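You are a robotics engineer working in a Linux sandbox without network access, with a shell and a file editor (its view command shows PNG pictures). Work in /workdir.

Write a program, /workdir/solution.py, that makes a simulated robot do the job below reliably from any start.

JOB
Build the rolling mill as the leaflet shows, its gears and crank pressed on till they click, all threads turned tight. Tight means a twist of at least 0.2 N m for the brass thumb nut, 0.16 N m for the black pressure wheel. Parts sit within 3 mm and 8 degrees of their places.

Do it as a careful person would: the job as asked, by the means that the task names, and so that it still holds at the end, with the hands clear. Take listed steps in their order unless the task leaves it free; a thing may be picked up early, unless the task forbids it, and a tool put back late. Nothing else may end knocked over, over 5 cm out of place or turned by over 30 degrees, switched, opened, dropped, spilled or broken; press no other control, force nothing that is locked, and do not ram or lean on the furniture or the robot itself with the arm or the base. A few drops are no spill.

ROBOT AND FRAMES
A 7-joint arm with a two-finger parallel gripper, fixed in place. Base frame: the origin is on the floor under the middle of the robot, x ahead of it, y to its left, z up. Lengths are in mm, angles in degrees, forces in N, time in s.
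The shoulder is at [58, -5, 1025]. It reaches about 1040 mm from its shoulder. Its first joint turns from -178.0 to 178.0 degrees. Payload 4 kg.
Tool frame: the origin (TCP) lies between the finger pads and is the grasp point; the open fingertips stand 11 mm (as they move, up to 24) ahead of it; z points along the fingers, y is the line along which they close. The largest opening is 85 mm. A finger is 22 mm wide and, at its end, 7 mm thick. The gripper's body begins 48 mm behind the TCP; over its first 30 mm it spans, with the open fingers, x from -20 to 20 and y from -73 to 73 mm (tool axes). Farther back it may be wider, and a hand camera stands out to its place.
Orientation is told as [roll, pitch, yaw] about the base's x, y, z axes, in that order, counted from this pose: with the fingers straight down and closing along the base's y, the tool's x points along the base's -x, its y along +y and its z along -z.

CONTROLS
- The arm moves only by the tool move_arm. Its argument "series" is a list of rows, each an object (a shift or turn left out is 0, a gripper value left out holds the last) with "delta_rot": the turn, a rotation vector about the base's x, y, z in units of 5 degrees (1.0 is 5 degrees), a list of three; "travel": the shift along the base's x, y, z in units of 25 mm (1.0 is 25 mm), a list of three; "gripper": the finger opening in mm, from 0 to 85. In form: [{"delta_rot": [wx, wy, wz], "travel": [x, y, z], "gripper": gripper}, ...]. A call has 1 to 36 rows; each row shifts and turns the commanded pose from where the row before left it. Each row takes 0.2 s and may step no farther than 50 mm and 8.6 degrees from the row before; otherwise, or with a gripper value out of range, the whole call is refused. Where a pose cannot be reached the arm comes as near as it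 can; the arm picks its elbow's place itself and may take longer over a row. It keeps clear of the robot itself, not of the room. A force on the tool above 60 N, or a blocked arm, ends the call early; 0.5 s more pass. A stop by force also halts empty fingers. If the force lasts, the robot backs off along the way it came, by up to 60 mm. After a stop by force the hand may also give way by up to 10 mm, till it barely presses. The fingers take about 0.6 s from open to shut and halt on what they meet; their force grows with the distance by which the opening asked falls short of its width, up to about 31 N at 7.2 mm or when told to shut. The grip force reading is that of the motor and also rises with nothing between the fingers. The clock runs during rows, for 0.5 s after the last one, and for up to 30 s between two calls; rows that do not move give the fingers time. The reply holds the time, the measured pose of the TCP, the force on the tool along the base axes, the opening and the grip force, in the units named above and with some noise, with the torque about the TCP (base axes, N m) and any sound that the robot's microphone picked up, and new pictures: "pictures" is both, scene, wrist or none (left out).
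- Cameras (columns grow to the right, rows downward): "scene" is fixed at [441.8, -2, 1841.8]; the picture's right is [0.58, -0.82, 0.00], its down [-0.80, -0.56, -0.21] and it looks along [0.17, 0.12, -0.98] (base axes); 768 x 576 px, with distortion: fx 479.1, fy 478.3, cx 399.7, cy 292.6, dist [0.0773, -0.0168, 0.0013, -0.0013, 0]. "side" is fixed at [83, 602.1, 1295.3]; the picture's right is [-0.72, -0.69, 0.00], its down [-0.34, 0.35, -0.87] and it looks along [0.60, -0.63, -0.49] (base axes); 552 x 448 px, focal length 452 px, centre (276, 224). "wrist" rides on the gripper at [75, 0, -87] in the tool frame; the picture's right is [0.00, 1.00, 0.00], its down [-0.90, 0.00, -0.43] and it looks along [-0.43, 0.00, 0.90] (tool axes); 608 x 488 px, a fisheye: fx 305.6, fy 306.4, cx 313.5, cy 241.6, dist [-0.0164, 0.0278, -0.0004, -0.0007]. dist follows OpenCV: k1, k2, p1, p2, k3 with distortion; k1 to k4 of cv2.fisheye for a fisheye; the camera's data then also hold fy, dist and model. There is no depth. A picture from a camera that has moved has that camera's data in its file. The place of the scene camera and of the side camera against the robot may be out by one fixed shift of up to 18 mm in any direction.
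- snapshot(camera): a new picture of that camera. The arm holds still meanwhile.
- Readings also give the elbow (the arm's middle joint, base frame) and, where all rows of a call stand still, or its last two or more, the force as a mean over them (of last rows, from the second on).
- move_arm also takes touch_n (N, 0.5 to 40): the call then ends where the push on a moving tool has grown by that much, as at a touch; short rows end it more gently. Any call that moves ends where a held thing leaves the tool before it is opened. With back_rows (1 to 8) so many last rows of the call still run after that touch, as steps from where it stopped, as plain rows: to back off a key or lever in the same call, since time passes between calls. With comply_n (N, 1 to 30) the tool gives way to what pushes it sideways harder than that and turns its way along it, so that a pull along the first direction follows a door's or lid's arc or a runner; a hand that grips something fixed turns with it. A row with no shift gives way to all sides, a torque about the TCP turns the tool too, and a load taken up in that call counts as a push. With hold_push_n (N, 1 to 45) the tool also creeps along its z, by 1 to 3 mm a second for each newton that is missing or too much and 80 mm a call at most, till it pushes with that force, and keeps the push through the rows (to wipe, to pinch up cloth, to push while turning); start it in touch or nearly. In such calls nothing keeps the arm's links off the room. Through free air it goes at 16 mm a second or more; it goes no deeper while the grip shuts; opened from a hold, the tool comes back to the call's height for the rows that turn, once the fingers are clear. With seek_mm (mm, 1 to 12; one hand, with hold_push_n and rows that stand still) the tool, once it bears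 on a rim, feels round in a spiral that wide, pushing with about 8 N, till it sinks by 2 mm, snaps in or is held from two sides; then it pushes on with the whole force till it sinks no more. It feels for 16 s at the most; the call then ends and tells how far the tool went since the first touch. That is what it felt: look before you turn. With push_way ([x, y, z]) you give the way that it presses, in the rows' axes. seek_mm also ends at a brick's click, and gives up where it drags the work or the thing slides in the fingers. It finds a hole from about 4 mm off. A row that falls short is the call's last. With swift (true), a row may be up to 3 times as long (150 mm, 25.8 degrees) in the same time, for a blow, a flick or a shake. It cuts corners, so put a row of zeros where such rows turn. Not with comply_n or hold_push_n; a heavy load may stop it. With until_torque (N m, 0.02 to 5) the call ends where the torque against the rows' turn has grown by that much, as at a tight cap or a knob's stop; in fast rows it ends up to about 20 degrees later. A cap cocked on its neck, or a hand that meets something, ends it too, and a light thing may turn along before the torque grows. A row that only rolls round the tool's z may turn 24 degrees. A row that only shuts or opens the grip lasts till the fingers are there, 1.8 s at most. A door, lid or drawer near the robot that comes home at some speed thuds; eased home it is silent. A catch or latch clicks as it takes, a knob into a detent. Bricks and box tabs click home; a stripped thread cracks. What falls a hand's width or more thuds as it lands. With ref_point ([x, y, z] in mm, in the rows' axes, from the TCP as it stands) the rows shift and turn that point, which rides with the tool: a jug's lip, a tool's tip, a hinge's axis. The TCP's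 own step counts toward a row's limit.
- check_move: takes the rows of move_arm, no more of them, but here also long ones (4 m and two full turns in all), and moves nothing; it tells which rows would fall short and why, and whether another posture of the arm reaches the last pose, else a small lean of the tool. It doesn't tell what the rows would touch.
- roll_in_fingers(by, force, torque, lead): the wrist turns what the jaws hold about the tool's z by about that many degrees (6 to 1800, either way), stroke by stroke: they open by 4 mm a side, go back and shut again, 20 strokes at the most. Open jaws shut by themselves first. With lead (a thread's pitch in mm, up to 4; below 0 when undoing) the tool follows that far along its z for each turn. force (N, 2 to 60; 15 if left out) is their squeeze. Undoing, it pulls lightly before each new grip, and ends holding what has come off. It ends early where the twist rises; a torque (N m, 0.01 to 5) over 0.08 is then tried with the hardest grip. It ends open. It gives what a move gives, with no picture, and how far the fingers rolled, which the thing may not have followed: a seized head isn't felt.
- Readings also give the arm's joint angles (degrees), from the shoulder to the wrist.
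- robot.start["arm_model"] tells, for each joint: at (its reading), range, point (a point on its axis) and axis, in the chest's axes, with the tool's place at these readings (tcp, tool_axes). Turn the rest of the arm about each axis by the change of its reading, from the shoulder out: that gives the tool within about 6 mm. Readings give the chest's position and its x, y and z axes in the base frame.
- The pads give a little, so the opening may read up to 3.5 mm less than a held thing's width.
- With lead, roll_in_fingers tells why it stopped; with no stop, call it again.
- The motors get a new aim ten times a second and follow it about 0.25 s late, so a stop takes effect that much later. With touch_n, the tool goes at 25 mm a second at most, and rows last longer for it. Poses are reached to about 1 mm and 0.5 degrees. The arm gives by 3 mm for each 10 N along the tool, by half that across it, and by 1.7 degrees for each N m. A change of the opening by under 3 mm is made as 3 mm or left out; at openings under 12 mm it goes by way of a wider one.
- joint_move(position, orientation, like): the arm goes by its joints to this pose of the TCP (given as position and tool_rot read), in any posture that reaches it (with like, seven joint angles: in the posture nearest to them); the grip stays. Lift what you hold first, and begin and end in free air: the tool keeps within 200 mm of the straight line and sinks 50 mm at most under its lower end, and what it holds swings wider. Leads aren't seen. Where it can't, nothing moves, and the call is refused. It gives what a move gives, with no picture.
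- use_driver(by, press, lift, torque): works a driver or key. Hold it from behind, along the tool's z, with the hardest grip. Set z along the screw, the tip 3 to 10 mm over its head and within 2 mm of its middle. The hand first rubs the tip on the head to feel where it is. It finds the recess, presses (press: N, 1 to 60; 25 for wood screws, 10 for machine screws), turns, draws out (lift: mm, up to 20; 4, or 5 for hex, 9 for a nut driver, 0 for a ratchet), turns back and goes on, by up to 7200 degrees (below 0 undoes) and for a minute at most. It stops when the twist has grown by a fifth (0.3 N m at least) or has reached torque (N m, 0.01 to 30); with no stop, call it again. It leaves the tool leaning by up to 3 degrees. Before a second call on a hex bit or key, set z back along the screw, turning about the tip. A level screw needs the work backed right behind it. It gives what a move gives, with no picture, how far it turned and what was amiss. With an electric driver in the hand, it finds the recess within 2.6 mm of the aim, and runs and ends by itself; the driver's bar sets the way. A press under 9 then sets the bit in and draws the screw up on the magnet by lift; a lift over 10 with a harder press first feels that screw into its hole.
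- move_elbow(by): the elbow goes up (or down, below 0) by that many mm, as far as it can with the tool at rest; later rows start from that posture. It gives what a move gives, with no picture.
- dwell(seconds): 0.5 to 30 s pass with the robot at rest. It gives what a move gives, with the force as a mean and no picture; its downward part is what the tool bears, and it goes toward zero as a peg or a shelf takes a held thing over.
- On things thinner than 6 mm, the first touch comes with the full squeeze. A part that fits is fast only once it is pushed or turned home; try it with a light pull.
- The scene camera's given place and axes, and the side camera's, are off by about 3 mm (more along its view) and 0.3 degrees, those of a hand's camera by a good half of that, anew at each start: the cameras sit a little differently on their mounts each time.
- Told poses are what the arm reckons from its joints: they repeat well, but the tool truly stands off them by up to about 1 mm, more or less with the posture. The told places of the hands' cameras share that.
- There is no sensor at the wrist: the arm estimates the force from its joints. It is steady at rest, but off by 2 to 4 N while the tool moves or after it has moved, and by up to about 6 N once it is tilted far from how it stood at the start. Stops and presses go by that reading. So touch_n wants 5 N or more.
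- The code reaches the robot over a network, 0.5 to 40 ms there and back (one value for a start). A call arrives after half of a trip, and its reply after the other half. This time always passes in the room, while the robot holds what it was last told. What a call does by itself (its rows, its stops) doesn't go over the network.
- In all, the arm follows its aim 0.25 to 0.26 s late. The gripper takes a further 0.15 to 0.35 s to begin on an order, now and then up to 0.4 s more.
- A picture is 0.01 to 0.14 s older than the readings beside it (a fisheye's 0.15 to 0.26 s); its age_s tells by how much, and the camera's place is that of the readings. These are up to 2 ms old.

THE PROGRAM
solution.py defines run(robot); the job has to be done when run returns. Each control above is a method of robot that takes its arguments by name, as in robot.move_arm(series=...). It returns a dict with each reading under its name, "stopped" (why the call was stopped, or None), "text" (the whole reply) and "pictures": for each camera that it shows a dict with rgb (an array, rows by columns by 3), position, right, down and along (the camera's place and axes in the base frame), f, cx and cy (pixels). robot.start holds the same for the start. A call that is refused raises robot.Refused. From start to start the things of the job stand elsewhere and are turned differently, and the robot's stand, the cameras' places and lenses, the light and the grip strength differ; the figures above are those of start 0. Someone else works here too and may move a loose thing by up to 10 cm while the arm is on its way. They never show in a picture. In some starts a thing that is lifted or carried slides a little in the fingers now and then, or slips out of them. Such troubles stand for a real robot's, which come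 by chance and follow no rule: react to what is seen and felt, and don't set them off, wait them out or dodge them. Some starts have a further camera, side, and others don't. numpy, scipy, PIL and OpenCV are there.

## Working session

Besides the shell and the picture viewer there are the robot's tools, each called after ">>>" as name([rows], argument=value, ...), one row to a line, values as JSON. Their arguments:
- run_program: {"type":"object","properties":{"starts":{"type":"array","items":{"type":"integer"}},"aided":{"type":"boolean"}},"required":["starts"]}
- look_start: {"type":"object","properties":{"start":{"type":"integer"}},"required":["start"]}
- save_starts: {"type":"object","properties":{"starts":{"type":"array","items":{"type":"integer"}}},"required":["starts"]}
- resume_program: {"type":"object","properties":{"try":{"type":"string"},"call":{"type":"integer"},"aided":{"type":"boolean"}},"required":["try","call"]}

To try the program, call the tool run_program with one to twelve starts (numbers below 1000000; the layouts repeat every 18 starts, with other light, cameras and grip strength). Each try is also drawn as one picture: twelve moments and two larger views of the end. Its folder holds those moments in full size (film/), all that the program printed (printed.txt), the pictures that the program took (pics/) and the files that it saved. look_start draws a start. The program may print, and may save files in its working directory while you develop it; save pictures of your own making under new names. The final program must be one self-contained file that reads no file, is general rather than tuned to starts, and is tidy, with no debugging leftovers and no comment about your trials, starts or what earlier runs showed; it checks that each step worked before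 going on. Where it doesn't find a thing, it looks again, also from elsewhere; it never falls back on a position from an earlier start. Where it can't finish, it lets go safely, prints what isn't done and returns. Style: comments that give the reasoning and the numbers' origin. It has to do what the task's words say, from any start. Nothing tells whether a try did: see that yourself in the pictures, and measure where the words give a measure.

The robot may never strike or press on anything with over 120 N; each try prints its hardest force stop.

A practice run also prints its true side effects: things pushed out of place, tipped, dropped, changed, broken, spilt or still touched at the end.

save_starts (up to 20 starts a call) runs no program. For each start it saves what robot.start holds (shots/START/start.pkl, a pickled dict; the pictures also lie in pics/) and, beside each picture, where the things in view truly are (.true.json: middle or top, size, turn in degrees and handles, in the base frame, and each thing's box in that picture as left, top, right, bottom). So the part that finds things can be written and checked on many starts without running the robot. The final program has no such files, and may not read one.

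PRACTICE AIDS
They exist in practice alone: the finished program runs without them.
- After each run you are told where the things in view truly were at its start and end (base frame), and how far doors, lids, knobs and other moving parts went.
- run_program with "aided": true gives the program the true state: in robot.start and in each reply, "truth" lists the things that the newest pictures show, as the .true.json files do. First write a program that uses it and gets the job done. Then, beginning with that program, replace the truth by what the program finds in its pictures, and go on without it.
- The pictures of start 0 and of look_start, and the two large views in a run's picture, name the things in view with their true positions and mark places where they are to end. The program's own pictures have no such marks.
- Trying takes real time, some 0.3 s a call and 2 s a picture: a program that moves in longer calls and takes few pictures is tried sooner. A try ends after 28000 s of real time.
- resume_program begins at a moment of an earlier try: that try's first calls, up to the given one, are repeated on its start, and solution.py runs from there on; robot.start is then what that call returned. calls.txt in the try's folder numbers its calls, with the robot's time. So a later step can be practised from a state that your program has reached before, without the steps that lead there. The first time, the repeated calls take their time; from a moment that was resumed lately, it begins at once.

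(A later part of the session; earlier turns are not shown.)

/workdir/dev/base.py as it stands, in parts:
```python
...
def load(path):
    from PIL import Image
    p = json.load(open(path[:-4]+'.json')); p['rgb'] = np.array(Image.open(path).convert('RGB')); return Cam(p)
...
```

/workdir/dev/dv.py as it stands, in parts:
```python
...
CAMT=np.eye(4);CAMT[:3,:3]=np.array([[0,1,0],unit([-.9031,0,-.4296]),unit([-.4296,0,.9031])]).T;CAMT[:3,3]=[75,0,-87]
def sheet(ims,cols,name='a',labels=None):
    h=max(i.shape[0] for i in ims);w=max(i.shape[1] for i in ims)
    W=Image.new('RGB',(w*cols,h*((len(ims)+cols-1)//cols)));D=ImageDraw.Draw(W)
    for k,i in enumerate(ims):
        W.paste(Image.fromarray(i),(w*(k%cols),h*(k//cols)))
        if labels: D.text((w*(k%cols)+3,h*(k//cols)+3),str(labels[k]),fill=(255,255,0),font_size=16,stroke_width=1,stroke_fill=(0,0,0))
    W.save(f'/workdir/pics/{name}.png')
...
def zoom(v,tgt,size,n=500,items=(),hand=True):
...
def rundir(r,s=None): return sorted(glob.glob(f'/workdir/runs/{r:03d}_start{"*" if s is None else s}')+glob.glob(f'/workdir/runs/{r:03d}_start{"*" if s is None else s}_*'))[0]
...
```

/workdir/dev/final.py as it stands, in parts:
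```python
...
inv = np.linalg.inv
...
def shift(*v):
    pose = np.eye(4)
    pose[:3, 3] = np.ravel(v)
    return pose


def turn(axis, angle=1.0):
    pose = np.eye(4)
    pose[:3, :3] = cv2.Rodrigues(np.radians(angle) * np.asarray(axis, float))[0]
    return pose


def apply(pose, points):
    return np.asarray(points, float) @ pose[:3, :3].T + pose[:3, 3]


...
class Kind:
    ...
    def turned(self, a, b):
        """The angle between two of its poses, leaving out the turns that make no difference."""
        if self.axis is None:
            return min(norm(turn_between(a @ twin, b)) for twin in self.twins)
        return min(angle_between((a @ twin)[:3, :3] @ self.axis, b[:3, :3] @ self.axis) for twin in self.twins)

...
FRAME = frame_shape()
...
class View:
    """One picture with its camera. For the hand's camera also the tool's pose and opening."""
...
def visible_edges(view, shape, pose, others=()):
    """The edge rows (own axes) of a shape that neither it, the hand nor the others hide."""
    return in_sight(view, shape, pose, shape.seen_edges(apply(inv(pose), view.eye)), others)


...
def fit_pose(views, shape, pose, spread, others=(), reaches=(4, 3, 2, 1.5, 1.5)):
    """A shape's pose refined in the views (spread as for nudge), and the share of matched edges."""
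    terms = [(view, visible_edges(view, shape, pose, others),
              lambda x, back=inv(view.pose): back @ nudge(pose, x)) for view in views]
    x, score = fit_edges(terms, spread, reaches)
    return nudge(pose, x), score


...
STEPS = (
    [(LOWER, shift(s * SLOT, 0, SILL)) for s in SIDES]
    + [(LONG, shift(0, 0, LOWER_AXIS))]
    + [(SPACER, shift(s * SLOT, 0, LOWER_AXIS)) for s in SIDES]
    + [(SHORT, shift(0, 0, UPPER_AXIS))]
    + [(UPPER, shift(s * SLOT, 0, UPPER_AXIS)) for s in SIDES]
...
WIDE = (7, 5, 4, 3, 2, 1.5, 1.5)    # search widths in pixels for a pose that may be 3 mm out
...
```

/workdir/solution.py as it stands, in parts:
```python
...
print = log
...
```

```bash
cd /workdir; cat src/60_plan.py src/65_steps.py | grep -v '#DEV'
```

```text
# ---------------------------------------------------------------- planning grips

def rims(height, width, lowest=None, yaws=range(0, 180, 15), x=0.0):
    return [(shift(x, 0, height) @ turn(Z, yaw), width, lowest) for yaw in yaws]


# Where a kind can be gripped: (a pose in its axes whose y is the closing line, the width there,
# the least height in that pose's axes for the pads). The blocks keep their lower ends free for
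# the slot; the steel tables are also taken off centre, since the columns flank their inner half.
HANDLES = {
    LOWER: rims(12.5, 15, -2.5, [90]) + rims(10, 15, None, [90]) + rims(10, 28.8, None, [0]),
    SPACER: rims(26, 15, -7, [90]) + rims(17.5, 15, None, [90]) + rims(17.5, 28.8, None, [0]),
    LONG: rims(0, 34, -8, [0]),
    TABLE: rims(5, 43.8, None, [0]) + [(shift(0, y, 5) @ turn(Z, 90), 44, None) for y in (0, 12, 17, 21)],
    PLATE: rims(14, 26, -4),
    NUT: rims(10.5, 24.4, -7, [0]) + rims(10.5, 24.4, None, [0]) + [(shift(0, 0, 8) @ turn(X, 90), 16, None)],
    WHEEL: rims(38, 25.6, -5.5, [0]) + rims(26, 35.8, None, [0])
    + [(shift(0, 0, 17) @ OVER, 15.2, -4), (shift(0, 0, 22.2) @ turn(X, -90), 44.4, None)],
    TEE: rims(22, 16, -12.5, (-15, 0, 15)) + rims(4, 48) + rims(31.6, 52, -15, [90]),
    BRASS_GEAR: [(turn(Y, 90), 34.4, -6.5)],
    TRAY: rims(2.7, 39.2, None, [0]),
    CRANK: rims(8, 19.8) + rims(26, 15.6, -14, range(0, 180, 30), x=39),
}
HANDLES.update({UPPER: HANDLES[LOWER], SHORT: HANDLES[LONG], BLACK_GEAR: HANDLES[BRASS_GEAR]})
PLAY = 6            # by how much the fingers open to let go of a part in the mill
STEEPEST = 60       # leaning further, the hand's body would touch the table
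FLOOR_GAP = 0.9     # the tool lands within about that of its aim


class Grip:
    """The tool's pose in a part's axes, the part's width there, and how poor a hold that is.
    A rough grip takes the part by its corners, so that it turns as the fingers shut."""

    def __init__(self, pose, width, cost, rough=False):
        self.pose, self.width, self.cost, self.rough = pose, width, cost, rough


# One carry: the part's pose in the turn that suits the grip, where to, and whether that is its goal.
Leg = collections.namedtuple("Leg", "cost thing grip pose to last", defaults=[None] * 4)


# The centre gear cannot be turned from its side to upright in one grip. It is put down on its
# rim, leaning by 38 degrees, and falls flat from there, as it would from up to 60.
ON_RIM = resting_on(turn(X, 38), TEE.shape)


def toppled(thing):
    return thing.kind is TEE and thing.pose[2, 2] < 0.5


@functools.cache
def grips(kind):
    """All ways to hold a kind. For each handle and lean, the pads are set where they cover the
    most of it while they clear the table under it, or under it in two rests for turning it over."""
    flips = kind.twins + ([] if kind.axis is None else [turn(kind.axis, 180)])
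    offsets = np.array([[x, 0, z] for x in np.arange(-9.0, 10) for z in np.arange(-12, 6, 0.5)])
    rests = [shift(0, 0, -kind.stand.hi[2])] + kind.rests[1:] if kind.stand else kind.rests
    found = []
    for handle, width, lowest in HANDLES[kind]:
        face = np.array([[x, width / 2 - 0.25, z] for x in range(-20, 21) for z in range(-20, 21)])
        face = face[kind.shape.distance(apply(handle, face)) < 0] * [1, 0, 1]
        corners = np.array(list(itertools.product((-11, 11), (-width / 2 - 12, width / 2 + 12), [0])))
        for lean in range(-180, 180, 5):
            leaning = handle @ turn(Y, lean)
            floors = [(rest @ flip @ leaning)[2] for rest in rests for flip in flips]
            floors = [floor for floor in floors if angle_between(floor[:3], Z) < STEEPEST + 1]
            if not floors:
                continue
            points = apply(turn(Y, -lean), face) - offsets[:, None]
            covered = (abs(points[..., 0]) < 10.1) & (points[..., 2] > 0.4)
            weights = (covered / np.maximum(covered.sum(1, keepdims=True), 1))[..., None]
            # How well the pads resist turning grows with the spread of their contact; 4 mm is ample.
            spread = np.sqrt(abs((weights * points ** 2).sum(1) - (weights * points).sum(1) ** 2).sum(1))
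            depth = (weights * points).sum(1)[:, 2]
            cost = (0.6 * np.maximum(0, 4 - spread) + 0.15 * np.maximum(0, 7 - depth)
                    + abs(offsets - [0, 0, -8]) @ [0.1, 0, 0.02])
            tips = offsets[:, None] + corners
            if lowest is not None:
                cost[apply(turn(Y, lean), tips)[..., 2].min(1) < lowest] = np.inf
            cost[spread < 1.1] = np.inf
            clear = [(tips @ floor[:3] + floor[3]).min(1) >= FLOOR_GAP for floor in floors]
            choices = [np.where(a & b, cost, np.inf) for a in clear for b in clear]
            for k in {np.argmin(choice) for choice in choices if choice.min() < np.inf}:
                for flip in (0, 180):
                    pose = leaning @ shift(offsets[k] + tip_reach(width) * Z) @ turn(Z, flip) @ FINGERS_DOWN
                    if gap(hand_shape(width + 3), pose, kind.shape, np.eye(4)) > 0.7:
                        found.append(Grip(pose, width, cost[k]))
    return found


@functools.cache
def grip_arrays(kind):
    ways = grips(kind)
    return np.array([grip.pose for grip in ways]), np.array([hand_shape(grip.width).corners for grip in ways])


@functools.cache
def twins(kind):
    """The turns that leave a kind looking the same."""
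    spins = [np.eye(4)] if kind.axis is None else [turn(kind.axis, angle) for angle in range(0, 360, 15)]
    return np.array([twin @ spin for twin in kind.twins for spin in spins])


class Planner:
    """Chooses how to take a part to its goal: at once, or by way of free places on the table
    where it is beyond upright reach, hemmed in, or lying the wrong way for its last grip."""

    # The A3 leaflet leans back by 28 degrees on a prop of its own width.
    LEAFLET = Shape([Box(215, (-8, 150), (0, 300))], step=25)

    def __init__(self, arm, bench):
        self.arm, self.bench = arm, bench

    def wall_gap(self, shape, pose):
        """How near a shape comes to the wall along the table's right edge, which is known to 6 mm."""
        return self.bench.area.hi[0] - 6 - apply(inv(self.bench.mill) @ pose, shape.points)[:, 0].max()

    def room(self, shape, pose, *but, enough=6.0):
        """How near a shape comes to the things, the leaflet and the wall."""
        bench, back = self.bench, inv(pose)
        solids = bench.solids(*but) + bench.stands + [(self.LEAFLET, bench.leaflet @ turn(X, -28))]
        distances = shape.distance(apply(back, [apply(place, other.middle) for other, place in solids]))
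        least = min(enough, self.wall_gap(shape, pose))
        for (other, place), distance in zip(solids, distances):
            if least > 0 and distance < other.radius + least:
                least = gap(shape, pose, other, place, least)
        return least

    def opening(self, tool, width, thing, plays=(16, 9), way=Z):
        """The first opening, with so much play, that has room on its way to a grip, and that room."""
        for play in plays:
            room = 6
            for step in (0, 15, 30):
                if room > 0:
                    room = self.room(hand_shape(width + play), shift(step * way) @ tool, thing, enough=room)
            if room >= 3:
                break
        return width + play, room

    def spots(self, thing):
        """The best free place in each band of distance from the shoulder, with its cost."""
        bench, area = self.bench, self.bench.area
        points = apply(bench.mill, [[x, y, 0] for x in np.arange(area.lo[0], area.hi[0] - 70, 12)
                                    for y in np.arange(area.lo[1], 200, 12)])
        points = points[bench.on_table(points, thing.shape.radius + 35)]
        room = np.full(len(points), np.inf)
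        for shape, pose in bench.solids(thing) + bench.stands:
            flat = norm((points[:, None] - apply(pose, shape.points[::7]))[..., :2]).min(1)
            room = np.minimum(room, flat - (30 if shape is FRAME else 0) - thing.shape.radius)
        # The open fingers need 30 mm round a part. One that slips from them can bounce for over
        # 100 mm, so places near the table's edges cost more.
        inland = -area.distance(apply(inv(bench.mill), points))
        cost = (np.interp(room, (8, 30, 70), (2.5, 0.7, 0), left=np.inf) + np.interp(inland, (50, 160), (1.2, 0))
                + norm(points - thing.middle) / 1300)
        bands = norm((points - self.arm.shoulder)[:, :2]) // 70
        costs = [np.where(bands == band, cost, np.inf) for band in range(5, 12)]
        return [(points[cost.argmin()], cost.min()) for cost in costs if cost.min() < np.inf]

    def lay_bys(self, thing):
        """The poses in which a part can be put down on the way, each with its cost."""
        kind = thing.kind
        rests = kind.rests[:1 if thing.pose[2, 2] > 0.99 else None]
        if kind.stand or kind is WHEEL:     # a wheel would topple from the tip of its screw
            rests = kind.rests[1:]
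        if toppled(thing):
            rests = [kind.rests[1], ON_RIM]
        for rest, (spot, cost) in itertools.product(rests, self.spots(thing)):
            centred = shift(apply(rest, kind.shape.middle) * [-1, -1, 0]) @ rest
            for yaw in kind.yaws(rest, 20):
                yield shift(spot) @ turn(Z, yaw) @ centred, cost / 2

    def reach_costs(self, kind, pose):
        """For each of a part's twins and grips, what it costs the arm to be there."""
        holds, corners = grip_arrays(kind)
        tools = (pose @ twins(kind))[:, None] @ holds
        lean = np.degrees(np.arccos(np.clip(-tools[..., 2, 2], -1, 1)))
        t, g = np.nonzero(lean < STEEPEST + 1)
        height = (corners[g] @ tools[t, g, 2, :3, None]).min((1, 2)) + tools[t, g, 2, 3] - self.bench.level
        t, g = (index[height > FLOOR_GAP - 0.5] for index in (t, g))
        costs = np.full(lean.shape, np.inf, np.float32)
        costs[t, g] = self.arm.strain(tools[t, g]) + lean[t, g] / 40 + abs(self.arm.posture(tools[t, g])[2]) / 300
        return costs

    def route(self, thing, goal, shunned=()):
        """The first leg of the cheapest way to the goal, or to any free place if that is None."""
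        kind, ways, spins = thing.kind, grips(thing.kind), twins(thing.kind)
        own = np.array([grip.cost + 2 * shunned.count(grip) for grip in ways])
        places = [thing.pose, thing.pose if goal is None else goal]
        costs, checked = [self.reach_costs(kind, place) for place in places], set()
        approach = self.bench.mill[:3, :3] @ APPROACH.get(kind, Z)
        costs[1] = np.maximum(costs[1], self.reach_costs(kind, shift(hover(approach)) @ places[1]) - 1)

        def cheapest(legs):
            """The cost and the (place, twin, grip) chain of the best way in so many legs."""
            table = np.array([cost.min(0) for cost in costs])
            ends = np.arange(len(places)) > 1 if goal is None else np.arange(len(places)) == 1
            if toppled(thing):
                ends = np.isclose([place[2, 2] for place in places], ON_RIM[2, 2])
            while True:
                left = [np.where(ends, 0, np.inf)]
                for _ in range(legs):
                    left.append((table + (table + left[-1][:, None]).min(0) + own).min(1))
                    left[-1][1] = np.inf
                if left[-1][0] == np.inf:
                    return np.inf, None
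                chain, place = [], 0
                for after in left[-2::-1]:
                    total = table[place] + own + table + after[:, None]
                    total[0] = np.inf
                    to, g = np.unravel_index(total.argmin(), total.shape)
                    chain, place = chain + [(p, costs[p][:, g].argmin(), g) for p in (place, to)], to
                # Collisions take long to check, so only the best chain's grips are checked.
                if checked.issuperset(chain):
                    return left[-1][0] + 4 * legs, chain
                for p, t, g in set(chain) - checked:
                    checked.add((p, t, g))
                    leaving = ([PLAY], unit(approach)) if p == 1 else ()
                    room = self.opening(places[p] @ spins[t] @ ways[g].pose, ways[g].width, thing, *leaving)[1]
                    costs[p][t, g] += np.inf if room < 0.8 else 0.5 * max(0, 4 - room)
                    table[p, g] = costs[p][:, g].min()

        found = cheapest(1)
        # A leg costs 4 and its grips about 1, so a second leg cannot beat a single one of under 10.
        if found[0] > 10:
            for place, extra in self.lay_bys(thing):
                places.append(place)
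                costs.append(self.reach_costs(kind, place) + extra)
            for legs in (1, 2, 3, 4):
                if legs <= 2 or found[0] == np.inf:
                    found = min(found, cheapest(legs), key=lambda entry: entry[0])
        if found[1] is None:
            return Leg(np.inf, thing)
        (_, first, g), (to, last, _) = found[1][:2]
        return Leg(found[0], thing, ways[g], thing.pose @ spins[first], places[to] @ spins[last], to == 1)

    def unhandiness(self, point):
        """How far a place is off the ring, 600 mm round the shoulder, where the fingers can lean to all sides."""
        return abs(norm((point - self.arm.shoulder)[:2]) - 600)

    def fish_out(self, thing):
        """The leg to a free place for a part that lies where no proper grip has room."""
        points, found = apply(thing.pose, thing.shape.points), []
        middles = {tuple(apply(thing.pose, hull.mean(0)).round()) for hull in thing.shape.hulls[:3]}
        for middle, yaw, lean, cant, depth in itertools.product(
                middles, range(0, 360, 15), range(-45, 46, 15), (0, -15, 15), (9, 4, 0)):
            tips = shift(middle) @ turn(Z, yaw) @ turn(Y, lean) @ turn(X, cant) @ FINGERS_DOWN @ shift(0, 0, depth)
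            x, y, z = apply(inv(tips), points).T
            y = y[(abs(x) < 12) & (z < 0)]
            if len(y) and 8 < np.ptp(y) < 70:
                tool = tips @ shift(0, (y.min() + y.max()) / 2, -tip_reach(np.ptp(y)))
                low = apply(tool, hand_shape(np.ptp(y)).corners)[:, 2].min() - self.bench.level - 1.5
                if low > -4:
                    tool = shift(0, 0, max(0, -low)) @ tool
                    cost = self.arm.strain(tool) + (abs(lean) + 3 * abs(cant) + 2 * np.ptp(y)) / 60 - depth / 10
                    found.append((cost, tool, np.ptp(y)))
        spots = sorted(self.spots(thing), key=lambda entry: entry[1] + self.unhandiness(entry[0]) / 60)
        foot = np.r_[thing.middle[:2], points[:, 2].min()]
        for cost, tool, width in sorted(found, key=lambda entry: entry[0]):
            if (cost < np.inf and self.opening(tool, width, thing)[1] > 0.8
                    and gap(hand_shape(width + 9), tool, thing.shape, thing.pose) > 1):
                for spot, _ in spots:
                    move = shift(spot) @ turn(Z, self.arm.facing(spot) - self.arm.facing(foot)) @ shift(-foot)
                    if self.arm.strain(move @ tool) < 3 and self.opening(move @ tool, width, thing)[1] > 3:
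                        grip = Grip(inv(thing.pose) @ tool, width, cost, rough=True)
                        return Leg(cost, thing, grip, thing.pose, move @ thing.pose, False)
        return Leg(np.inf, thing)

    def shove(self, thing):
        """For a part that the open fingers cannot get at: a pose for the shut ones, behind it or
        else pressed on its top, and the stroke that takes it to a roomy and handy place."""
        hand, foot = hand_shape(0), apply(thing.pose, thing.shape.points)[:, 2].min()
        options = []
        for bearing in range(0, 360, 15):
            stroke = 50 * (self.bench.mill @ turn(Z, bearing))[:3, 0]
            rooms = [self.room(thing.shape, shift(part * stroke + 2 * Z) @ thing.pose, thing, enough=40)
                     for part in (0.2, 0.4, 0.6, 0.8, 1)]
            if min(rooms) > -1 and self.bench.on_table(thing.middle + stroke, 40):
                options.append((0.2 * self.unhandiness(thing.middle + stroke) - rooms[-1], stroke))
        strokes = [stroke for _, stroke in sorted(options, key=lambda option: option[0])]
        for on_top, stroke, lean, yaw in itertools.product(
                (False, True), strokes, (0, 15, -15, 30, -30, 45, -45), range(0, 360, 30)):
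            tool = (shift(*thing.middle[:2], foot + 3 + 11 * abs(np.sin(np.radians(lean))))
                    @ turn(Z, heading(stroke) + yaw) @ turn(Y, lean) @ FINGERS_DOWN @ shift(0, 0, -tip_reach(0)))
            if self.arm.strain(tool) > 4:
                continue
            while gap(hand, tool, thing.shape, thing.pose) < 2:
                tool = shift(Z if on_top else -unit(stroke)) @ tool
            path = [shift(step) @ tool for step in (0 * Z, 20 * Z, 40 * Z, 70 * Z, stroke / 2, stroke)]
            if all(self.arm.strain(pose) < np.inf and self.room(hand, pose, thing) > 1 for pose in path):
                # The arm gives by 3 mm for 10 N.
                return shift(0, 0, -6 * on_top) @ tool, stroke
        return None, None


# ---------------------------------------------------------------- the leaflet's steps

LOWER_AXIS, UPPER_AXIS, PLATE_TOP = SILL + 20, SILL + 20 + 35, TOP + 9
STEPS = (
    [(LOWER, shift(s * SLOT, 0, SILL)) for s in SIDES]
    + [(LONG, shift(0, 0, LOWER_AXIS))]
    + [(SPACER, shift(s * SLOT, 0, LOWER_AXIS)) for s in SIDES]
    + [(SHORT, shift(0, 0, UPPER_AXIS))]
    + [(UPPER, shift(s * SLOT, 0, UPPER_AXIS)) for s in SIDES]
    + [(TABLE, shift(0, s * PEG, PEDESTAL)) for s in SIDES]
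    + [(PLATE, shift(0, 0, TOP))]
    + [(NUT, shift(s * SLOT, s * STUD, PLATE_TOP)) for s in SIDES]
    + [(WHEEL, shift(s * SLOT, 0, PLATE_TOP - 11)) for s in SIDES]
    + [(TEE, shift(0, 0, TOP + 18.8)),
       (BRASS_GEAR, shift(60.5, 0, LOWER_AXIS)), (BLACK_GEAR, shift(60.5, 0, UPPER_AXIS)),
       (CRANK, shift(67.5, 0, LOWER_AXIS) @ turn(Y, 90))])

# From where a part is let go to where it hangs 5 mm clear of its slot, pegs, stud or shaft.
APPROACH = {LOWER: 12.5 * Z, UPPER: 12.5 * Z, SPACER: 22 * Z, LONG: 70 * Z, SHORT: 35 * Z, TABLE: 16 * Z,
            PLATE: 30 * Z, NUT: 13.5 * Z, WHEEL: 12 * Z, TEE: 23 * Z,
            BRASS_GEAR: 37 * X, BLACK_GEAR: 20 * X, CRANK: 24 * X}
# Per threaded kind: how far above its seat the thread takes it, the height of the TCP over its
# foot for turning it, and the torque that the job asks for.
THREADS = {NUT: (7.5, 28.0, 0.2), WHEEL: (4.0, 56.5, 0.16)}
PITCH = 1.25        # M8
PRESSED = (BRASS_GEAR, BLACK_GEAR, CRANK)
# The slots are too narrow for the fingers, so a block is put in as far as it stands out of
# them and slides down the rest.
SLOTTED = {LOWER: 7.5, UPPER: 7.5, SPACER: 17}


def hover(approach):
    """Where a part pauses to be sighted: a little farther out, in case it has slid in the fingers."""
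    return approach + 8 * unit(approach)


def release_pose(kind, seat):
    """Where a part is let go."""
    if kind in THREADS:
        return shift(0, 0, THREADS[kind][0]) @ seat
    return at(seat, [seat[0, 3], 0, TOP - SLOTTED[kind]]) if kind in SLOTTED else seat
```

```bash
cd /workdir; cp dev/final.py solution.py; cp -r src src_029; grep -n "open(\|pickle\|DEV\|truth" solution.py; python3 -c "import solution; print('ok')"; rm -rf __pycache__; ls pics | head -50; df -h . | tail -1
```

```text
ok
a.png
all0.png
all1.png
all2.png
b.png
l1.png
l2.png
l3.png
/dev/vda        252G   11G   72G  13% /
```

>>> run_program(starts=[7200,7201,7202,7203,7204,7205,7206,7207,7208,7214])

```text
start 7200: the program ran to its end; ended at 1385 s after 329 calls; force stops 0; side effects: none; picture: runs/029_start7200/film.png
truly, at the start (base frame, mm): 
truly, at the end (base frame, mm): bronze bearing middle [683.0, 67.0, 784.0], turned 135.0 degrees; black spacer block middle [683.0, 67.0, 811.0], turned 135.0 degrees; bronze bearing middle [623.0, 126.0, 839.0], turned -44.0 degrees; steel feed table middle [621.0, 66.0, 806.0], turned 135.0 degrees; bronze bearing middle [622.0, 127.0, 784.0], turned 135.0 degrees; black spacer block middle [623.0, 126.0, 811.0], turned -44.0 degrees; bronze bearing middle [683.0, 67.0, 839.0], turned -45.0 degrees; steel feed table middle [684.0, 129.0, 806.0], turned -46.0 degrees; long steel roll middle [663.0, 86.0, 794.0], turned -134.0 degrees; short steel roll middle [657.0, 93.0, 829.0], turned -135.0 degrees; green mill bridge middle [652.0, 97.0, 870.0], turned -45.0 degrees; silver handle wheel middle [653.0, 97.0, 890.0], turned -42.0 degrees; brass thumb nut middle [598.0, 102.0, 869.0], turned -41.0 degrees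; brass thumb nut middle [707.0, 92.0, 869.0], turned 3.0 degrees; black pressure wheel middle [622.0, 127.0, 872.0], turned -39.0 degrees; black pressure wheel middle [682.0, 67.0, 872.0], turned -123.0 degrees
Mishap: the fingers missed the upper bearing.
The mill is built.

start 7201: the program ran to its end; ended at 1478 s after 347 calls; force stops 0; side effects: none; picture: runs/029_start7201/film.png
truly, at the start (base frame, mm): 
truly, at the end (base frame, mm): bronze bearing middle [517.0, 303.0, 784.0], turned -45.0 degrees; black spacer block middle [576.0, 244.0, 811.0], turned 135.0 degrees; bronze bearing middle [517.0, 304.0, 839.0], turned -45.0 degrees; steel feed table middle [579.0, 306.0, 806.0], turned 135.0 degrees; bronze bearing middle [576.0, 244.0, 784.0], turned 135.0 degrees; black spacer block middle [517.0, 303.0, 811.0], turned 135.0 degrees; bronze bearing middle [576.0, 244.0, 839.0], turned -45.0 degrees; steel feed table middle [515.0, 242.0, 806.0], turned 135.0 degrees; long steel roll middle [557.0, 263.0, 794.0], turned 45.0 degrees; short steel roll middle [551.0, 270.0, 829.0], turned 45.0 degrees; green mill bridge middle [546.0, 274.0, 870.0], turned 135.0 degrees; silver handle wheel middle [547.0, 274.0, 890.0], turned 137.0 degrees; brass thumb nut middle [492.0, 279.0, 869.0], turned 149.0 degrees; brass thumb nut middle [601.0, 269.0, 869.0], turned -59.0 degrees; black pressure wheel middle [576.0, 244.0, 872.0], turned -77.0 degrees; black pressure wheel middle [517.0, 304.0, 872.0], turned 70.0 degrees
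Mishap: a move ended early: stopped in row 5: the held thing left the tool; the commanded pose is now the measured one.
Mishap: the brass gear does not go in.
Mishap: the fingers missed the brass gear.
The mill is built.

start 7202: the program ran to its end; ended at 1419 s after 334 calls; force stops 0; side effects: none; picture: runs/029_start7202/film.png
truly, at the start (base frame, mm): 
truly, at the end (base frame, mm): bronze bearing middle [577.0, 244.0, 784.0], turned 135.0 degrees; black spacer block middle [576.0, 244.0, 811.0], turned -45.0 degrees; bronze bearing middle [516.0, 303.0, 839.0], turned -44.0 degrees; steel feed table middle [514.0, 242.0, 806.0], turned -45.0 degrees; bronze bearing middle [517.0, 303.0, 784.0], turned -45.0 degrees; black spacer block middle [516.0, 303.0, 811.0], turned 135.0 degrees; bronze bearing middle [577.0, 244.0, 839.0], turned -45.0 degrees; steel feed table middle [579.0, 306.0, 806.0], turned -45.0 degrees; long steel roll middle [557.0, 263.0, 794.0], turned 45.0 degrees; short steel roll middle [551.0, 269.0, 829.0], turned -135.0 degrees; green mill bridge middle [547.0, 274.0, 870.0], turned -46.0 degrees; silver handle wheel middle [547.0, 274.0, 890.0], turned -45.0 degrees; brass thumb nut middle [601.0, 269.0, 869.0], turned -11.0 degrees; brass thumb nut middle [492.0, 279.0, 869.0], turned -61.0 degrees; black pressure wheel middle [517.0, 304.0, 872.0], turned 158.0 degrees; black pressure wheel middle [576.0, 244.0, 872.0], turned -100.0 degrees
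Mishap: a move ended early: stopped in row 3: the held thing left the tool; the commanded pose is now the measured one.
Mishap: the fingers missed the lower bearing.
The mill is built.

start 7203: the program ran to its end; ended at 1354 s after 305 calls; force stops 0; side effects: none; picture: runs/029_start7203/film.png
truly, at the start (base frame, mm): 
truly, at the end (base frame, mm): bronze bearing middle [612.0, 209.0, 784.0], turned 135.0 degrees; black spacer block middle [612.0, 209.0, 811.0], turned -45.0 degrees; bronze bearing middle [552.0, 268.0, 839.0], turned -45.0 degrees; steel feed table middle [550.0, 207.0, 806.0], turned -45.0 degrees; bronze bearing middle [552.0, 269.0, 784.0], turned -46.0 degrees; black spacer block middle [552.0, 268.0, 811.0], turned 135.0 degrees; bronze bearing middle [612.0, 209.0, 839.0], turned 135.0 degrees; steel feed table middle [614.0, 270.0, 806.0], turned 135.0 degrees; long steel roll middle [592.0, 228.0, 794.0], turned 45.0 degrees; short steel roll middle [586.0, 234.0, 829.0], turned 45.0 degrees; green mill bridge middle [582.0, 238.0, 870.0], turned -45.0 degrees; silver handle wheel middle [582.0, 239.0, 890.0], turned -45.0 degrees; brass thumb nut middle [527.0, 243.0, 869.0], turned 65.0 degrees; brass thumb nut middle [636.0, 234.0, 869.0], turned 177.0 degrees; black pressure wheel middle [552.0, 268.0, 872.0], turned 136.0 degrees; black pressure wheel middle [612.0, 209.0, 872.0], turned -21.0 degrees
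Mishap: the fingers missed the lower bearing.
The mill is built.

start 7204: the program ran to its end; ended at 1294 s after 288 calls; force stops 0; side effects: none; picture: runs/029_start7204/film.png
truly, at the start (base frame, mm): 
truly, at the end (base frame, mm): bronze bearing middle [481.0, 268.0, 784.0], turned 135.0 degrees; black spacer block middle [540.0, 209.0, 811.0], turned -45.0 degrees; bronze bearing middle [481.0, 268.0, 839.0], turned -45.0 degrees; steel feed table middle [543.0, 270.0, 806.0], turned -45.0 degrees; bronze bearing middle [541.0, 208.0, 784.0], turned -45.0 degrees; black spacer block middle [481.0, 268.0, 811.0], turned 135.0 degrees; bronze bearing middle [541.0, 208.0, 839.0], turned -46.0 degrees; steel feed table middle [480.0, 206.0, 806.0], turned -46.0 degrees; long steel roll middle [521.0, 228.0, 794.0], turned 47.0 degrees; short steel roll middle [515.0, 234.0, 829.0], turned -135.0 degrees; green mill bridge middle [512.0, 238.0, 870.0], turned -45.0 degrees; silver handle wheel middle [511.0, 238.0, 890.0], turned 137.0 degrees; brass thumb nut middle [566.0, 233.0, 869.0], turned 89.0 degrees; brass thumb nut middle [457.0, 243.0, 869.0], turned -152.0 degrees; black pressure wheel middle [541.0, 208.0, 872.0], turned -135.0 degrees; black pressure wheel middle [482.0, 268.0, 872.0], turned -175.0 degrees
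Mishap: the fingers missed the thumb nut.
The mill is built.

start 7205: the program ran to its end; ended at 1556 s after 374 calls; force stops 0; side effects: none; picture: runs/029_start7205/film.png
truly, at the start (base frame, mm): 
truly, at the end (base frame, mm): bronze bearing middle [623.0, 268.0, 784.0], turned -46.0 degrees; black spacer block middle [682.0, 208.0, 811.0], turned 135.0 degrees; bronze bearing middle [682.0, 208.0, 839.0], turned -45.0 degrees; steel feed table middle [685.0, 270.0, 806.0], turned -45.0 degrees; bronze bearing middle [682.0, 208.0, 784.0], turned 135.0 degrees; black spacer block middle [623.0, 269.0, 811.0], turned 135.0 degrees; bronze bearing middle [623.0, 268.0, 839.0], turned -45.0 degrees; steel feed table middle [621.0, 206.0, 806.0], turned -45.0 degrees; long steel roll middle [664.0, 227.0, 794.0], turned -136.0 degrees; short steel roll middle [657.0, 234.0, 829.0], turned 45.0 degrees; green mill bridge middle [653.0, 238.0, 870.0], turned -45.0 degrees; silver handle wheel middle [653.0, 238.0, 890.0], turned 135.0 degrees; brass thumb nut middle [598.0, 243.0, 869.0], turned -33.0 degrees; brass thumb nut middle [707.0, 234.0, 869.0], turned 142.0 degrees; black pressure wheel middle [623.0, 267.0, 872.0], turned -6.0 degrees; black pressure wheel middle [682.0, 208.0, 872.0], turned -37.0 degrees
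Mishap: a move ended early: stopped in row 3: the held thing left the tool; the commanded pose is now the measured one.
Mishap: a move ended early: stopped in row 8: the held thing left the tool; the commanded pose is now the measured one.
Mishap: a move ended early: stopped in row 7: the held thing left the tool; the commanded pose is now the measured one.
Mishap: a move ended early: stopped in row 18: the held thing left the tool; the commanded pose is now the measured one.
The mill is built.

start 7206: the program ran to its end; ended at 1587 s after 370 calls; force stops 0; side effects: none; picture: runs/029_start7206/film.png
truly, at the start (base frame, mm): 
truly, at the end (base frame, mm): black spacer block middle [517.0, 304.0, 811.0], turned -46.0 degrees; bronze bearing middle [517.0, 303.0, 839.0], turned -45.0 degrees; steel feed table middle [579.0, 306.0, 806.0], turned 135.0 degrees; bronze bearing middle [517.0, 304.0, 784.0], turned 135.0 degrees; black spacer block middle [576.0, 244.0, 811.0], turned 135.0 degrees; bronze bearing middle [576.0, 244.0, 839.0], turned -45.0 degrees; steel feed table middle [514.0, 242.0, 806.0], turned 135.0 degrees; long steel roll middle [557.0, 263.0, 794.0], turned 45.0 degrees; short steel roll middle [551.0, 269.0, 829.0], turned 45.0 degrees; green mill bridge middle [547.0, 274.0, 870.0], turned -45.0 degrees; silver handle wheel middle [547.0, 274.0, 890.0], turned -44.0 degrees; brass thumb nut middle [601.0, 269.0, 869.0], turned -71.0 degrees; brass thumb nut middle [492.0, 279.0, 869.0], turned 166.0 degrees; black pressure wheel middle [576.0, 244.0, 872.0], turned -92.0 degrees; black pressure wheel middle [517.0, 304.0, 872.0], turned 71.0 degrees; brass gear middle [589.0, 231.0, 794.0],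 turned 45.0 degrees
Mishap: a move ended early: stopped in row 1: the held thing left the tool; the commanded pose is now the measured one.
Mishap: a move ended early: stopped in row 11: the held thing left the tool; the commanded pose is now the measured one.
Mishap: a move ended early: stopped in row 4: the held thing left the tool; the commanded pose is now the measured one.
Mishap: a move ended early: stopped in row 5: the held thing left the tool; the commanded pose is now the measured one.
Mishap: a move ended early: stopped in row 1: the held thing left the tool; the commanded pose is now the measured one.
Mishap: the black gear left the fingers.
Mishap: a move ended early: stopped in row 1: the held thing left the tool; the commanded pose is now the measured one.
The mill is built.

start 7207: the program ran to its end; ended at 1451 s after 347 calls; force stops 0; side effects: none; picture: runs/029_start7207/film.png
truly, at the start (base frame, mm): 
truly, at the end (base frame, mm): bronze bearing middle [164.0, -530.0, 784.0], turned 0.0 degrees; black spacer block middle [249.0, -530.0, 811.0], turned 180.0 degrees; bronze bearing middle [165.0, -530.0, 839.0], turned 180.0 degrees; steel feed table middle [207.0, -485.0, 806.0], turned -179.0 degrees; bronze bearing middle [249.0, -530.0, 784.0], turned 0.0 degrees; black spacer block middle [164.0, -530.0, 811.0], turned 180.0 degrees; bronze bearing middle [249.0, -530.0, 839.0], turned 180.0 degrees; steel feed table middle [207.0, -575.0, 806.0], turned 180.0 degrees; long steel roll middle [192.0, -530.0, 794.0], turned 90.0 degrees; short steel roll middle [201.0, -530.0, 829.0], turned 90.0 degrees; green mill bridge middle [207.0, -531.0, 870.0], turned 180.0 degrees; silver handle wheel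 middle [207.0, -530.0, 890.0], turned 0.0 degrees; brass thumb nut middle [165.0, -565.0, 869.0], turned -87.0 degrees; brass thumb nut middle [249.0, -495.0, 869.0], turned -131.0 degrees; black pressure wheel middle [165.0, -531.0, 872.0], turned 30.0 degrees; black pressure wheel middle [249.0, -531.0, 872.0], turned 10.0 degrees
Mishap: a move ended early: stopped in row 3: the held thing left the tool; the commanded pose is now the measured one.
Mishap: a move ended early: stopped in row 10: the held thing left the tool; the commanded pose is now the measured one.
Mishap: a move ended early: stopped in row 9: the held thing left the tool; the commanded pose is now the measured one.
The mill is built.

start 7208: the program ran to its end; ended at 1349 s after 303 calls; force stops 0; side effects: none; picture: runs/029_start7208/film.png
truly, at the start (base frame, mm): 
truly, at the end (base frame, mm): bronze bearing middle [517.0, 303.0, 784.0], turned 135.0 degrees; black spacer block middle [576.0, 244.0, 811.0], turned 135.0 degrees; bronze bearing middle [576.0, 244.0, 839.0], turned -45.0 degrees; steel feed table middle [515.0, 242.0, 806.0], turned -45.0 degrees; bronze bearing middle [576.0, 244.0, 784.0], turned -45.0 degrees; black spacer block middle [516.0, 304.0, 811.0], turned -45.0 degrees; bronze bearing middle [517.0, 304.0, 839.0], turned -45.0 degrees; steel feed table middle [579.0, 305.0, 806.0], turned 135.0 degrees; long steel roll middle [557.0, 263.0, 794.0], turned -135.0 degrees; short steel roll middle [550.0, 269.0, 829.0], turned -135.0 degrees; green mill bridge middle [546.0, 274.0, 870.0], turned -45.0 degrees; silver handle wheel middle [546.0, 274.0, 890.0], turned -48.0 degrees; brass thumb nut middle [492.0, 279.0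, 869.0], turned 41.0 degrees; brass thumb nut middle [601.0, 269.0, 869.0], turned -160.0 degrees; black pressure wheel middle [575.0, 244.0, 872.0], turned 157.0 degrees; black pressure wheel middle [516.0, 304.0, 872.0], turned -117.0 degrees
The mill is built.

start 7214: the program ran to its end; ended at 1297 s after 288 calls; force stops 0; side effects: none; picture: runs/029_start7214/film.png
truly, at the start (base frame, mm): 
truly, at the end (base frame, mm): bronze bearing middle [577.0, 173.0, 784.0], turned -45.0 degrees; black spacer block middle [517.0, 233.0, 811.0], turned -45.0 degrees; bronze bearing middle [577.0, 173.0, 839.0], turned -45.0 degrees; steel feed table middle [579.0, 235.0, 806.0], turned -45.0 degrees; bronze bearing middle [517.0, 233.0, 784.0], turned -45.0 degrees; black spacer block middle [577.0, 173.0, 811.0], turned 135.0 degrees; bronze bearing middle [517.0, 233.0, 839.0], turned -45.0 degrees; steel feed table middle [515.0, 171.0, 806.0], turned -45.0 degrees; long steel roll middle [557.0, 193.0, 794.0], turned -135.0 degrees; short steel roll middle [551.0, 199.0, 829.0], turned 45.0 degrees; green mill bridge middle [547.0, 203.0, 870.0], turned -45.0 degrees; silver handle wheel middle [547.0, 203.0, 890.0], turned 135.0 degrees; brass thumb nut middle [492.0, 208.0, 869.0], turned 55.0 degrees; brass thumb nut middle [601.0, 198.0, 869.0], turned -4.0 degrees; black pressure wheel middle [576.0, 173.0, 872.0], turned 172.0 degrees; black pressure wheel middle [517.0, 233.0, 872.0], turned -50.0 degrees
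Mishap: the fingers missed the lower bearing.
The mill is built.
```

```bash
cd /workdir; ls runs/029_start7201 runs/029_start7201/film; ls runs/029_start7201/pics | tail -4; tail -50 runs/029_start7201/calls.txt | cut -c1-220; cat dev/endv.py; cat runs/029_start7201/pics/$(ls runs/029_start7201/pics | grep json | tail -1)
```

```text
runs/029_start7201:
calls.txt
film
film.png
pics
printed.txt
solution.py

runs/029_start7201/film:
00_0s.png
01_29s.png
02_97s.png
03_122s.png
04_188s.png
05_243s.png
06_345s.png
07_427s.png
08_766s.png
09_1047s.png
10_1395s.png
11_1478s.png
394_wrist.json
394_wrist.png
395_wrist.json
395_wrist.png
298 1312.1 s move_arm
299 1318.7 s move_arm
300 1326.7 s move_arm
301 1330.9 s move_arm
302 1333.1 s move_arm
303 1334.8 s move_arm
304 1335.9 s move_arm
305 1343.0 s move_arm
306 1344.3 s move_arm
307 1346.8 s move_arm
308 1349.6 s move_arm
309 1351.1 s move_arm
310 1352.3 s move_arm
311 1360.2 s move_arm
312 1363.9 s move_arm
313 1365.8 s move_arm
314 1368.0 s move_arm
315 1369.7 s move_arm
316 1370.8 s move_arm
317 1374.4 s move_arm
318 1375.8 s move_arm
319 1377.5 s move_arm
320 1379.9 s move_arm
321 1381.4 s move_arm
322 1382.7 s move_arm
323 1385.9 s move_arm
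324 1395.4 s move_arm
325 1397.5 s move_arm
326 1399.6 s move_arm
327 1401.5 s move_arm
328 1402.7 s move_arm
329 1406.1 s move_arm
330 1407.9 s move_arm
331 1409.4 s move_arm
332 1410.5 s move_arm
333 1413.5 s move_arm
334 1417.8 s move_arm
335 1420.2 s move_arm
336 1422.1 s move_arm
337 1423.3 s move_arm
338 1429.9 s move_arm
339 1431.2 s move_arm
340 1433.2 s move_arm
341 1450.3 s move_arm
342 1452.2 s move_arm
343 1453.4 s move_arm
344 1460.0 s move_arm
345 1467.0 s move_arm
346 1474.3 s move_arm
347 1478.0 s move_arm
from dv import *
import sys
ims=[];lab=[]
for d in sorted(glob.glob(f'/workdir/runs/{sys.argv[1]}_*')):
    L=open(d+'/log.txt').read();m=re.findall(r'CHECK crank (\d+)',L)
    if not m: continue
    B=ckbench(d,lastck(d));v=view(d,int(m[-1]));ims.append(zoom(v,apply(B.mill,[65,0,70]),190,380));lab.append(d[-4:])
sheet(ims,5,labels=lab)
{"position": [420.6, 218.4, 910.5], "right": [0.8612, 0.4643, 0.2068], "down": [0.3494, -0.8363, 0.4227], "along": [0.3691, -0.2918, -0.8824], "f": 305.6, "cx": 313.5, "cy": 241.6, "fy": 306.4, "dist": [-0.0164, 0.0278, -0.0004, -0.0007], "model": "fisheye", "age_s": 0.173}
```

View /workdir/runs/029_start7201/film.png

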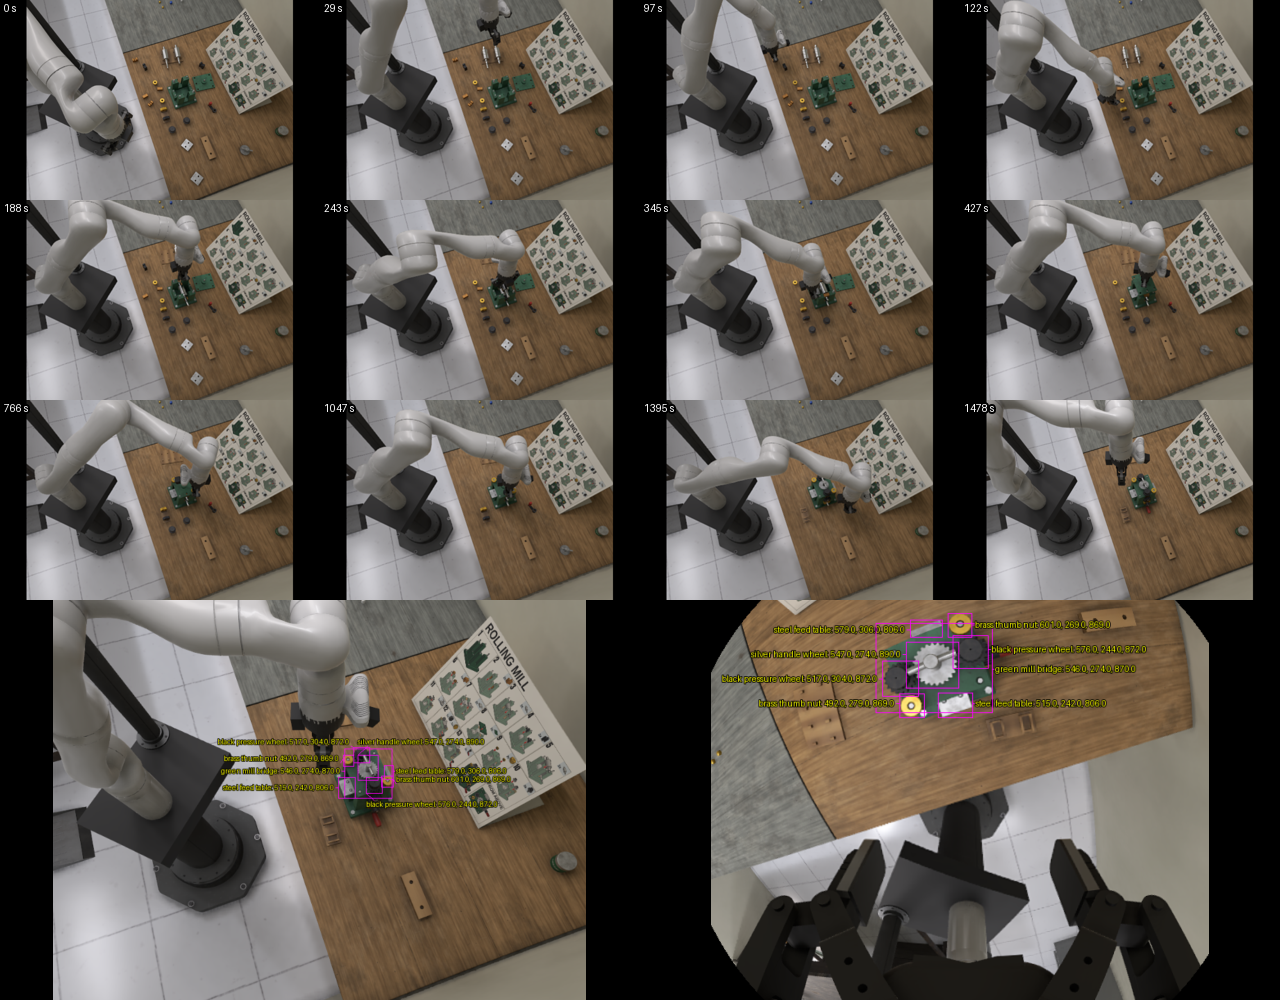

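```bash
cd /workdir/dev; cat > endc.py <<'E'
# end views + measured offsets of gears and crank for a clean run: endc.py NNN start:x,y,yaw ...
from dv import *
import sys,json
ims=[];lab=[]
for a in sys.argv[2:]:
    s,p=a.split(':');x,y,yaw=map(float,p.split(','))
    d=rundir(int(sys.argv[1]),int(s));mill0=shift(x,y,740)@turn(Z,yaw)
    vs=[]
    for f in sorted(glob.glob(d+'/pics/*_wrist.json'))[-9:]:
        p=json.load(open(f));p['rgb']=np.array(Image.open(f[:-4]+'png').convert('RGB'));v=View(p);v.tool=v.told@inv(CAMT);v.opening=85;v.n=f[-14:-11]
        m,sc=fit_pose([v],FRAME,mill0,[4,4,3,.3,.3,.5],[(k.shape,mill0@t) for k,t in STEPS],WIDE)
        v.pose=mill0@inv(m)@v.pose;v.sc=sc;vs.append(v)
    S=[(k.shape,mill0@t) for k,t in STEPS]+[(FRAME,mill0)]
    def fit(j,v,sp):
        k,t=STEPS[j];o=[e for i,e in enumerate(S) if i!=j%len(STEPS)]
        po,sc=fit_pose([v],k.shape,mill0@t,sp,o,WIDE[1:]);return sc*len(visible_edges(v,k.shape,mill0@t,o)),sc,po
    v=max(vs[-5:],key=lambda v:fit(-1,v,[2,2,0,0,0,0])[0])
    out=[]
    for j in (-3,-2,-1):
        k,t=STEPS[j];n,sc,po=fit(j,v,[2,2,0,0,0,0] if j<-1 else [2,2,0,4,4,0])
        out.append(f'{k.name} d={(inv(mill0)@po)[:2,3]-t[:2,3]} a={k.turned(po,mill0@t):.1f} e={sc:.2f} n={n:.0f}')
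    print(s,v.n,'frame %.2f'%v.sc,' | '.join(out))
    ims.append(zoom(v,apply(mill0,[70,0,60]),150,380));lab.append(s)
sheet(ims,5,labels=lab)
E
python3 endc.py 29 7200:652.6,97,-45 7201:546.5,274,-45 7202:546.5,274,-45 7203:582,238.5,-45 7204:511.2,238.2,-45 7205:652.7,238.3,-45 7206:546.5,274,-45 7207:207,-530.3,180 7208:546.5,274,-45 7214:546.7,203,-45
```

```text
7200 376 frame 0.62 brass gear d=[-0.31 -0.82] a=0.0 e=0.35 n=32 | black gear d=[1.17 0.75] a=0.0 e=0.26 n=14 | crank d=[1.52 1.46] a=3.0 e=0.57 n=127
7201 394 frame 0.58 brass gear d=[-0.47  0.66] a=0.0 e=0.57 n=58 | black gear d=[-0.74  0.19] a=0.0 e=0.54 n=74 | crank d=[ 0.7 -0.7] a=1.4 e=0.69 n=159
7202 386 frame 0.61 brass gear d=[-0.72  0.83] a=0.0 e=0.70 n=71 | black gear d=[-0.22  0.79] a=0.0 e=0.63 n=83 | crank d=[ 0.71 -0.38] a=5.1 e=0.71 n=162
7203 350 frame 0.62 brass gear d=[-0.26 -1.27] a=0.0 e=0.73 n=14 | black gear d=[0.61 2.37] a=0.0 e=0.40 n=15 | crank d=[1.04 0.68] a=4.4 e=0.69 n=92
7204 333 frame 0.53 brass gear d=[-0.52  0.09] a=0.0 e=0.55 n=53 | black gear d=[-0.8  -0.08] a=0.0 e=0.56 n=77 | crank d=[ 0.69 -1.02] a=2.2 e=0.62 n=140
7205 423 frame 0.63 brass gear d=[ 0.89 -1.61] a=0.0 e=0.77 n=14 | black gear d=[1.27 0.66] a=0.0 e=0.26 n=5 | crank d=[ 2.28 -0.21] a=3.8 e=0.67 n=86
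7206 420 frame 0.60 brass gear d=[-0.66  1.45] a=0.0 e=0.69 n=69 | black gear d=[-0.37  0.57] a=0.0 e=0.64 n=88 | crank d=[0.55 0.26] a=0.4 e=0.65 n=149
7207 394 frame 0.58 brass gear d=[-1.44 -1.17] a=0.0 e=0.43 n=49 | black gear d=[-0.77 -2.4 ] a=0.0 e=0.38 n=44 | crank d=[0.75 0.43] a=1.3 e=0.57 n=139
7208 351 frame 0.60 brass gear d=[-0.6   0.74] a=0.0 e=0.62 n=62 | black gear d=[-0.77  0.07] a=0.0 e=0.59 n=83 | crank d=[ 0.58 -0.57] a=1.2 e=0.68 n=155
7214 326 frame 0.25 brass gear d=[0.63 0.24] a=0.0 e=0.53 n=19 | black gear d=[-0.  0.] a=0.0 e=0.00 n=0 | crank d=[2.06 1.84] a=5.0 e=0.42 n=71
```

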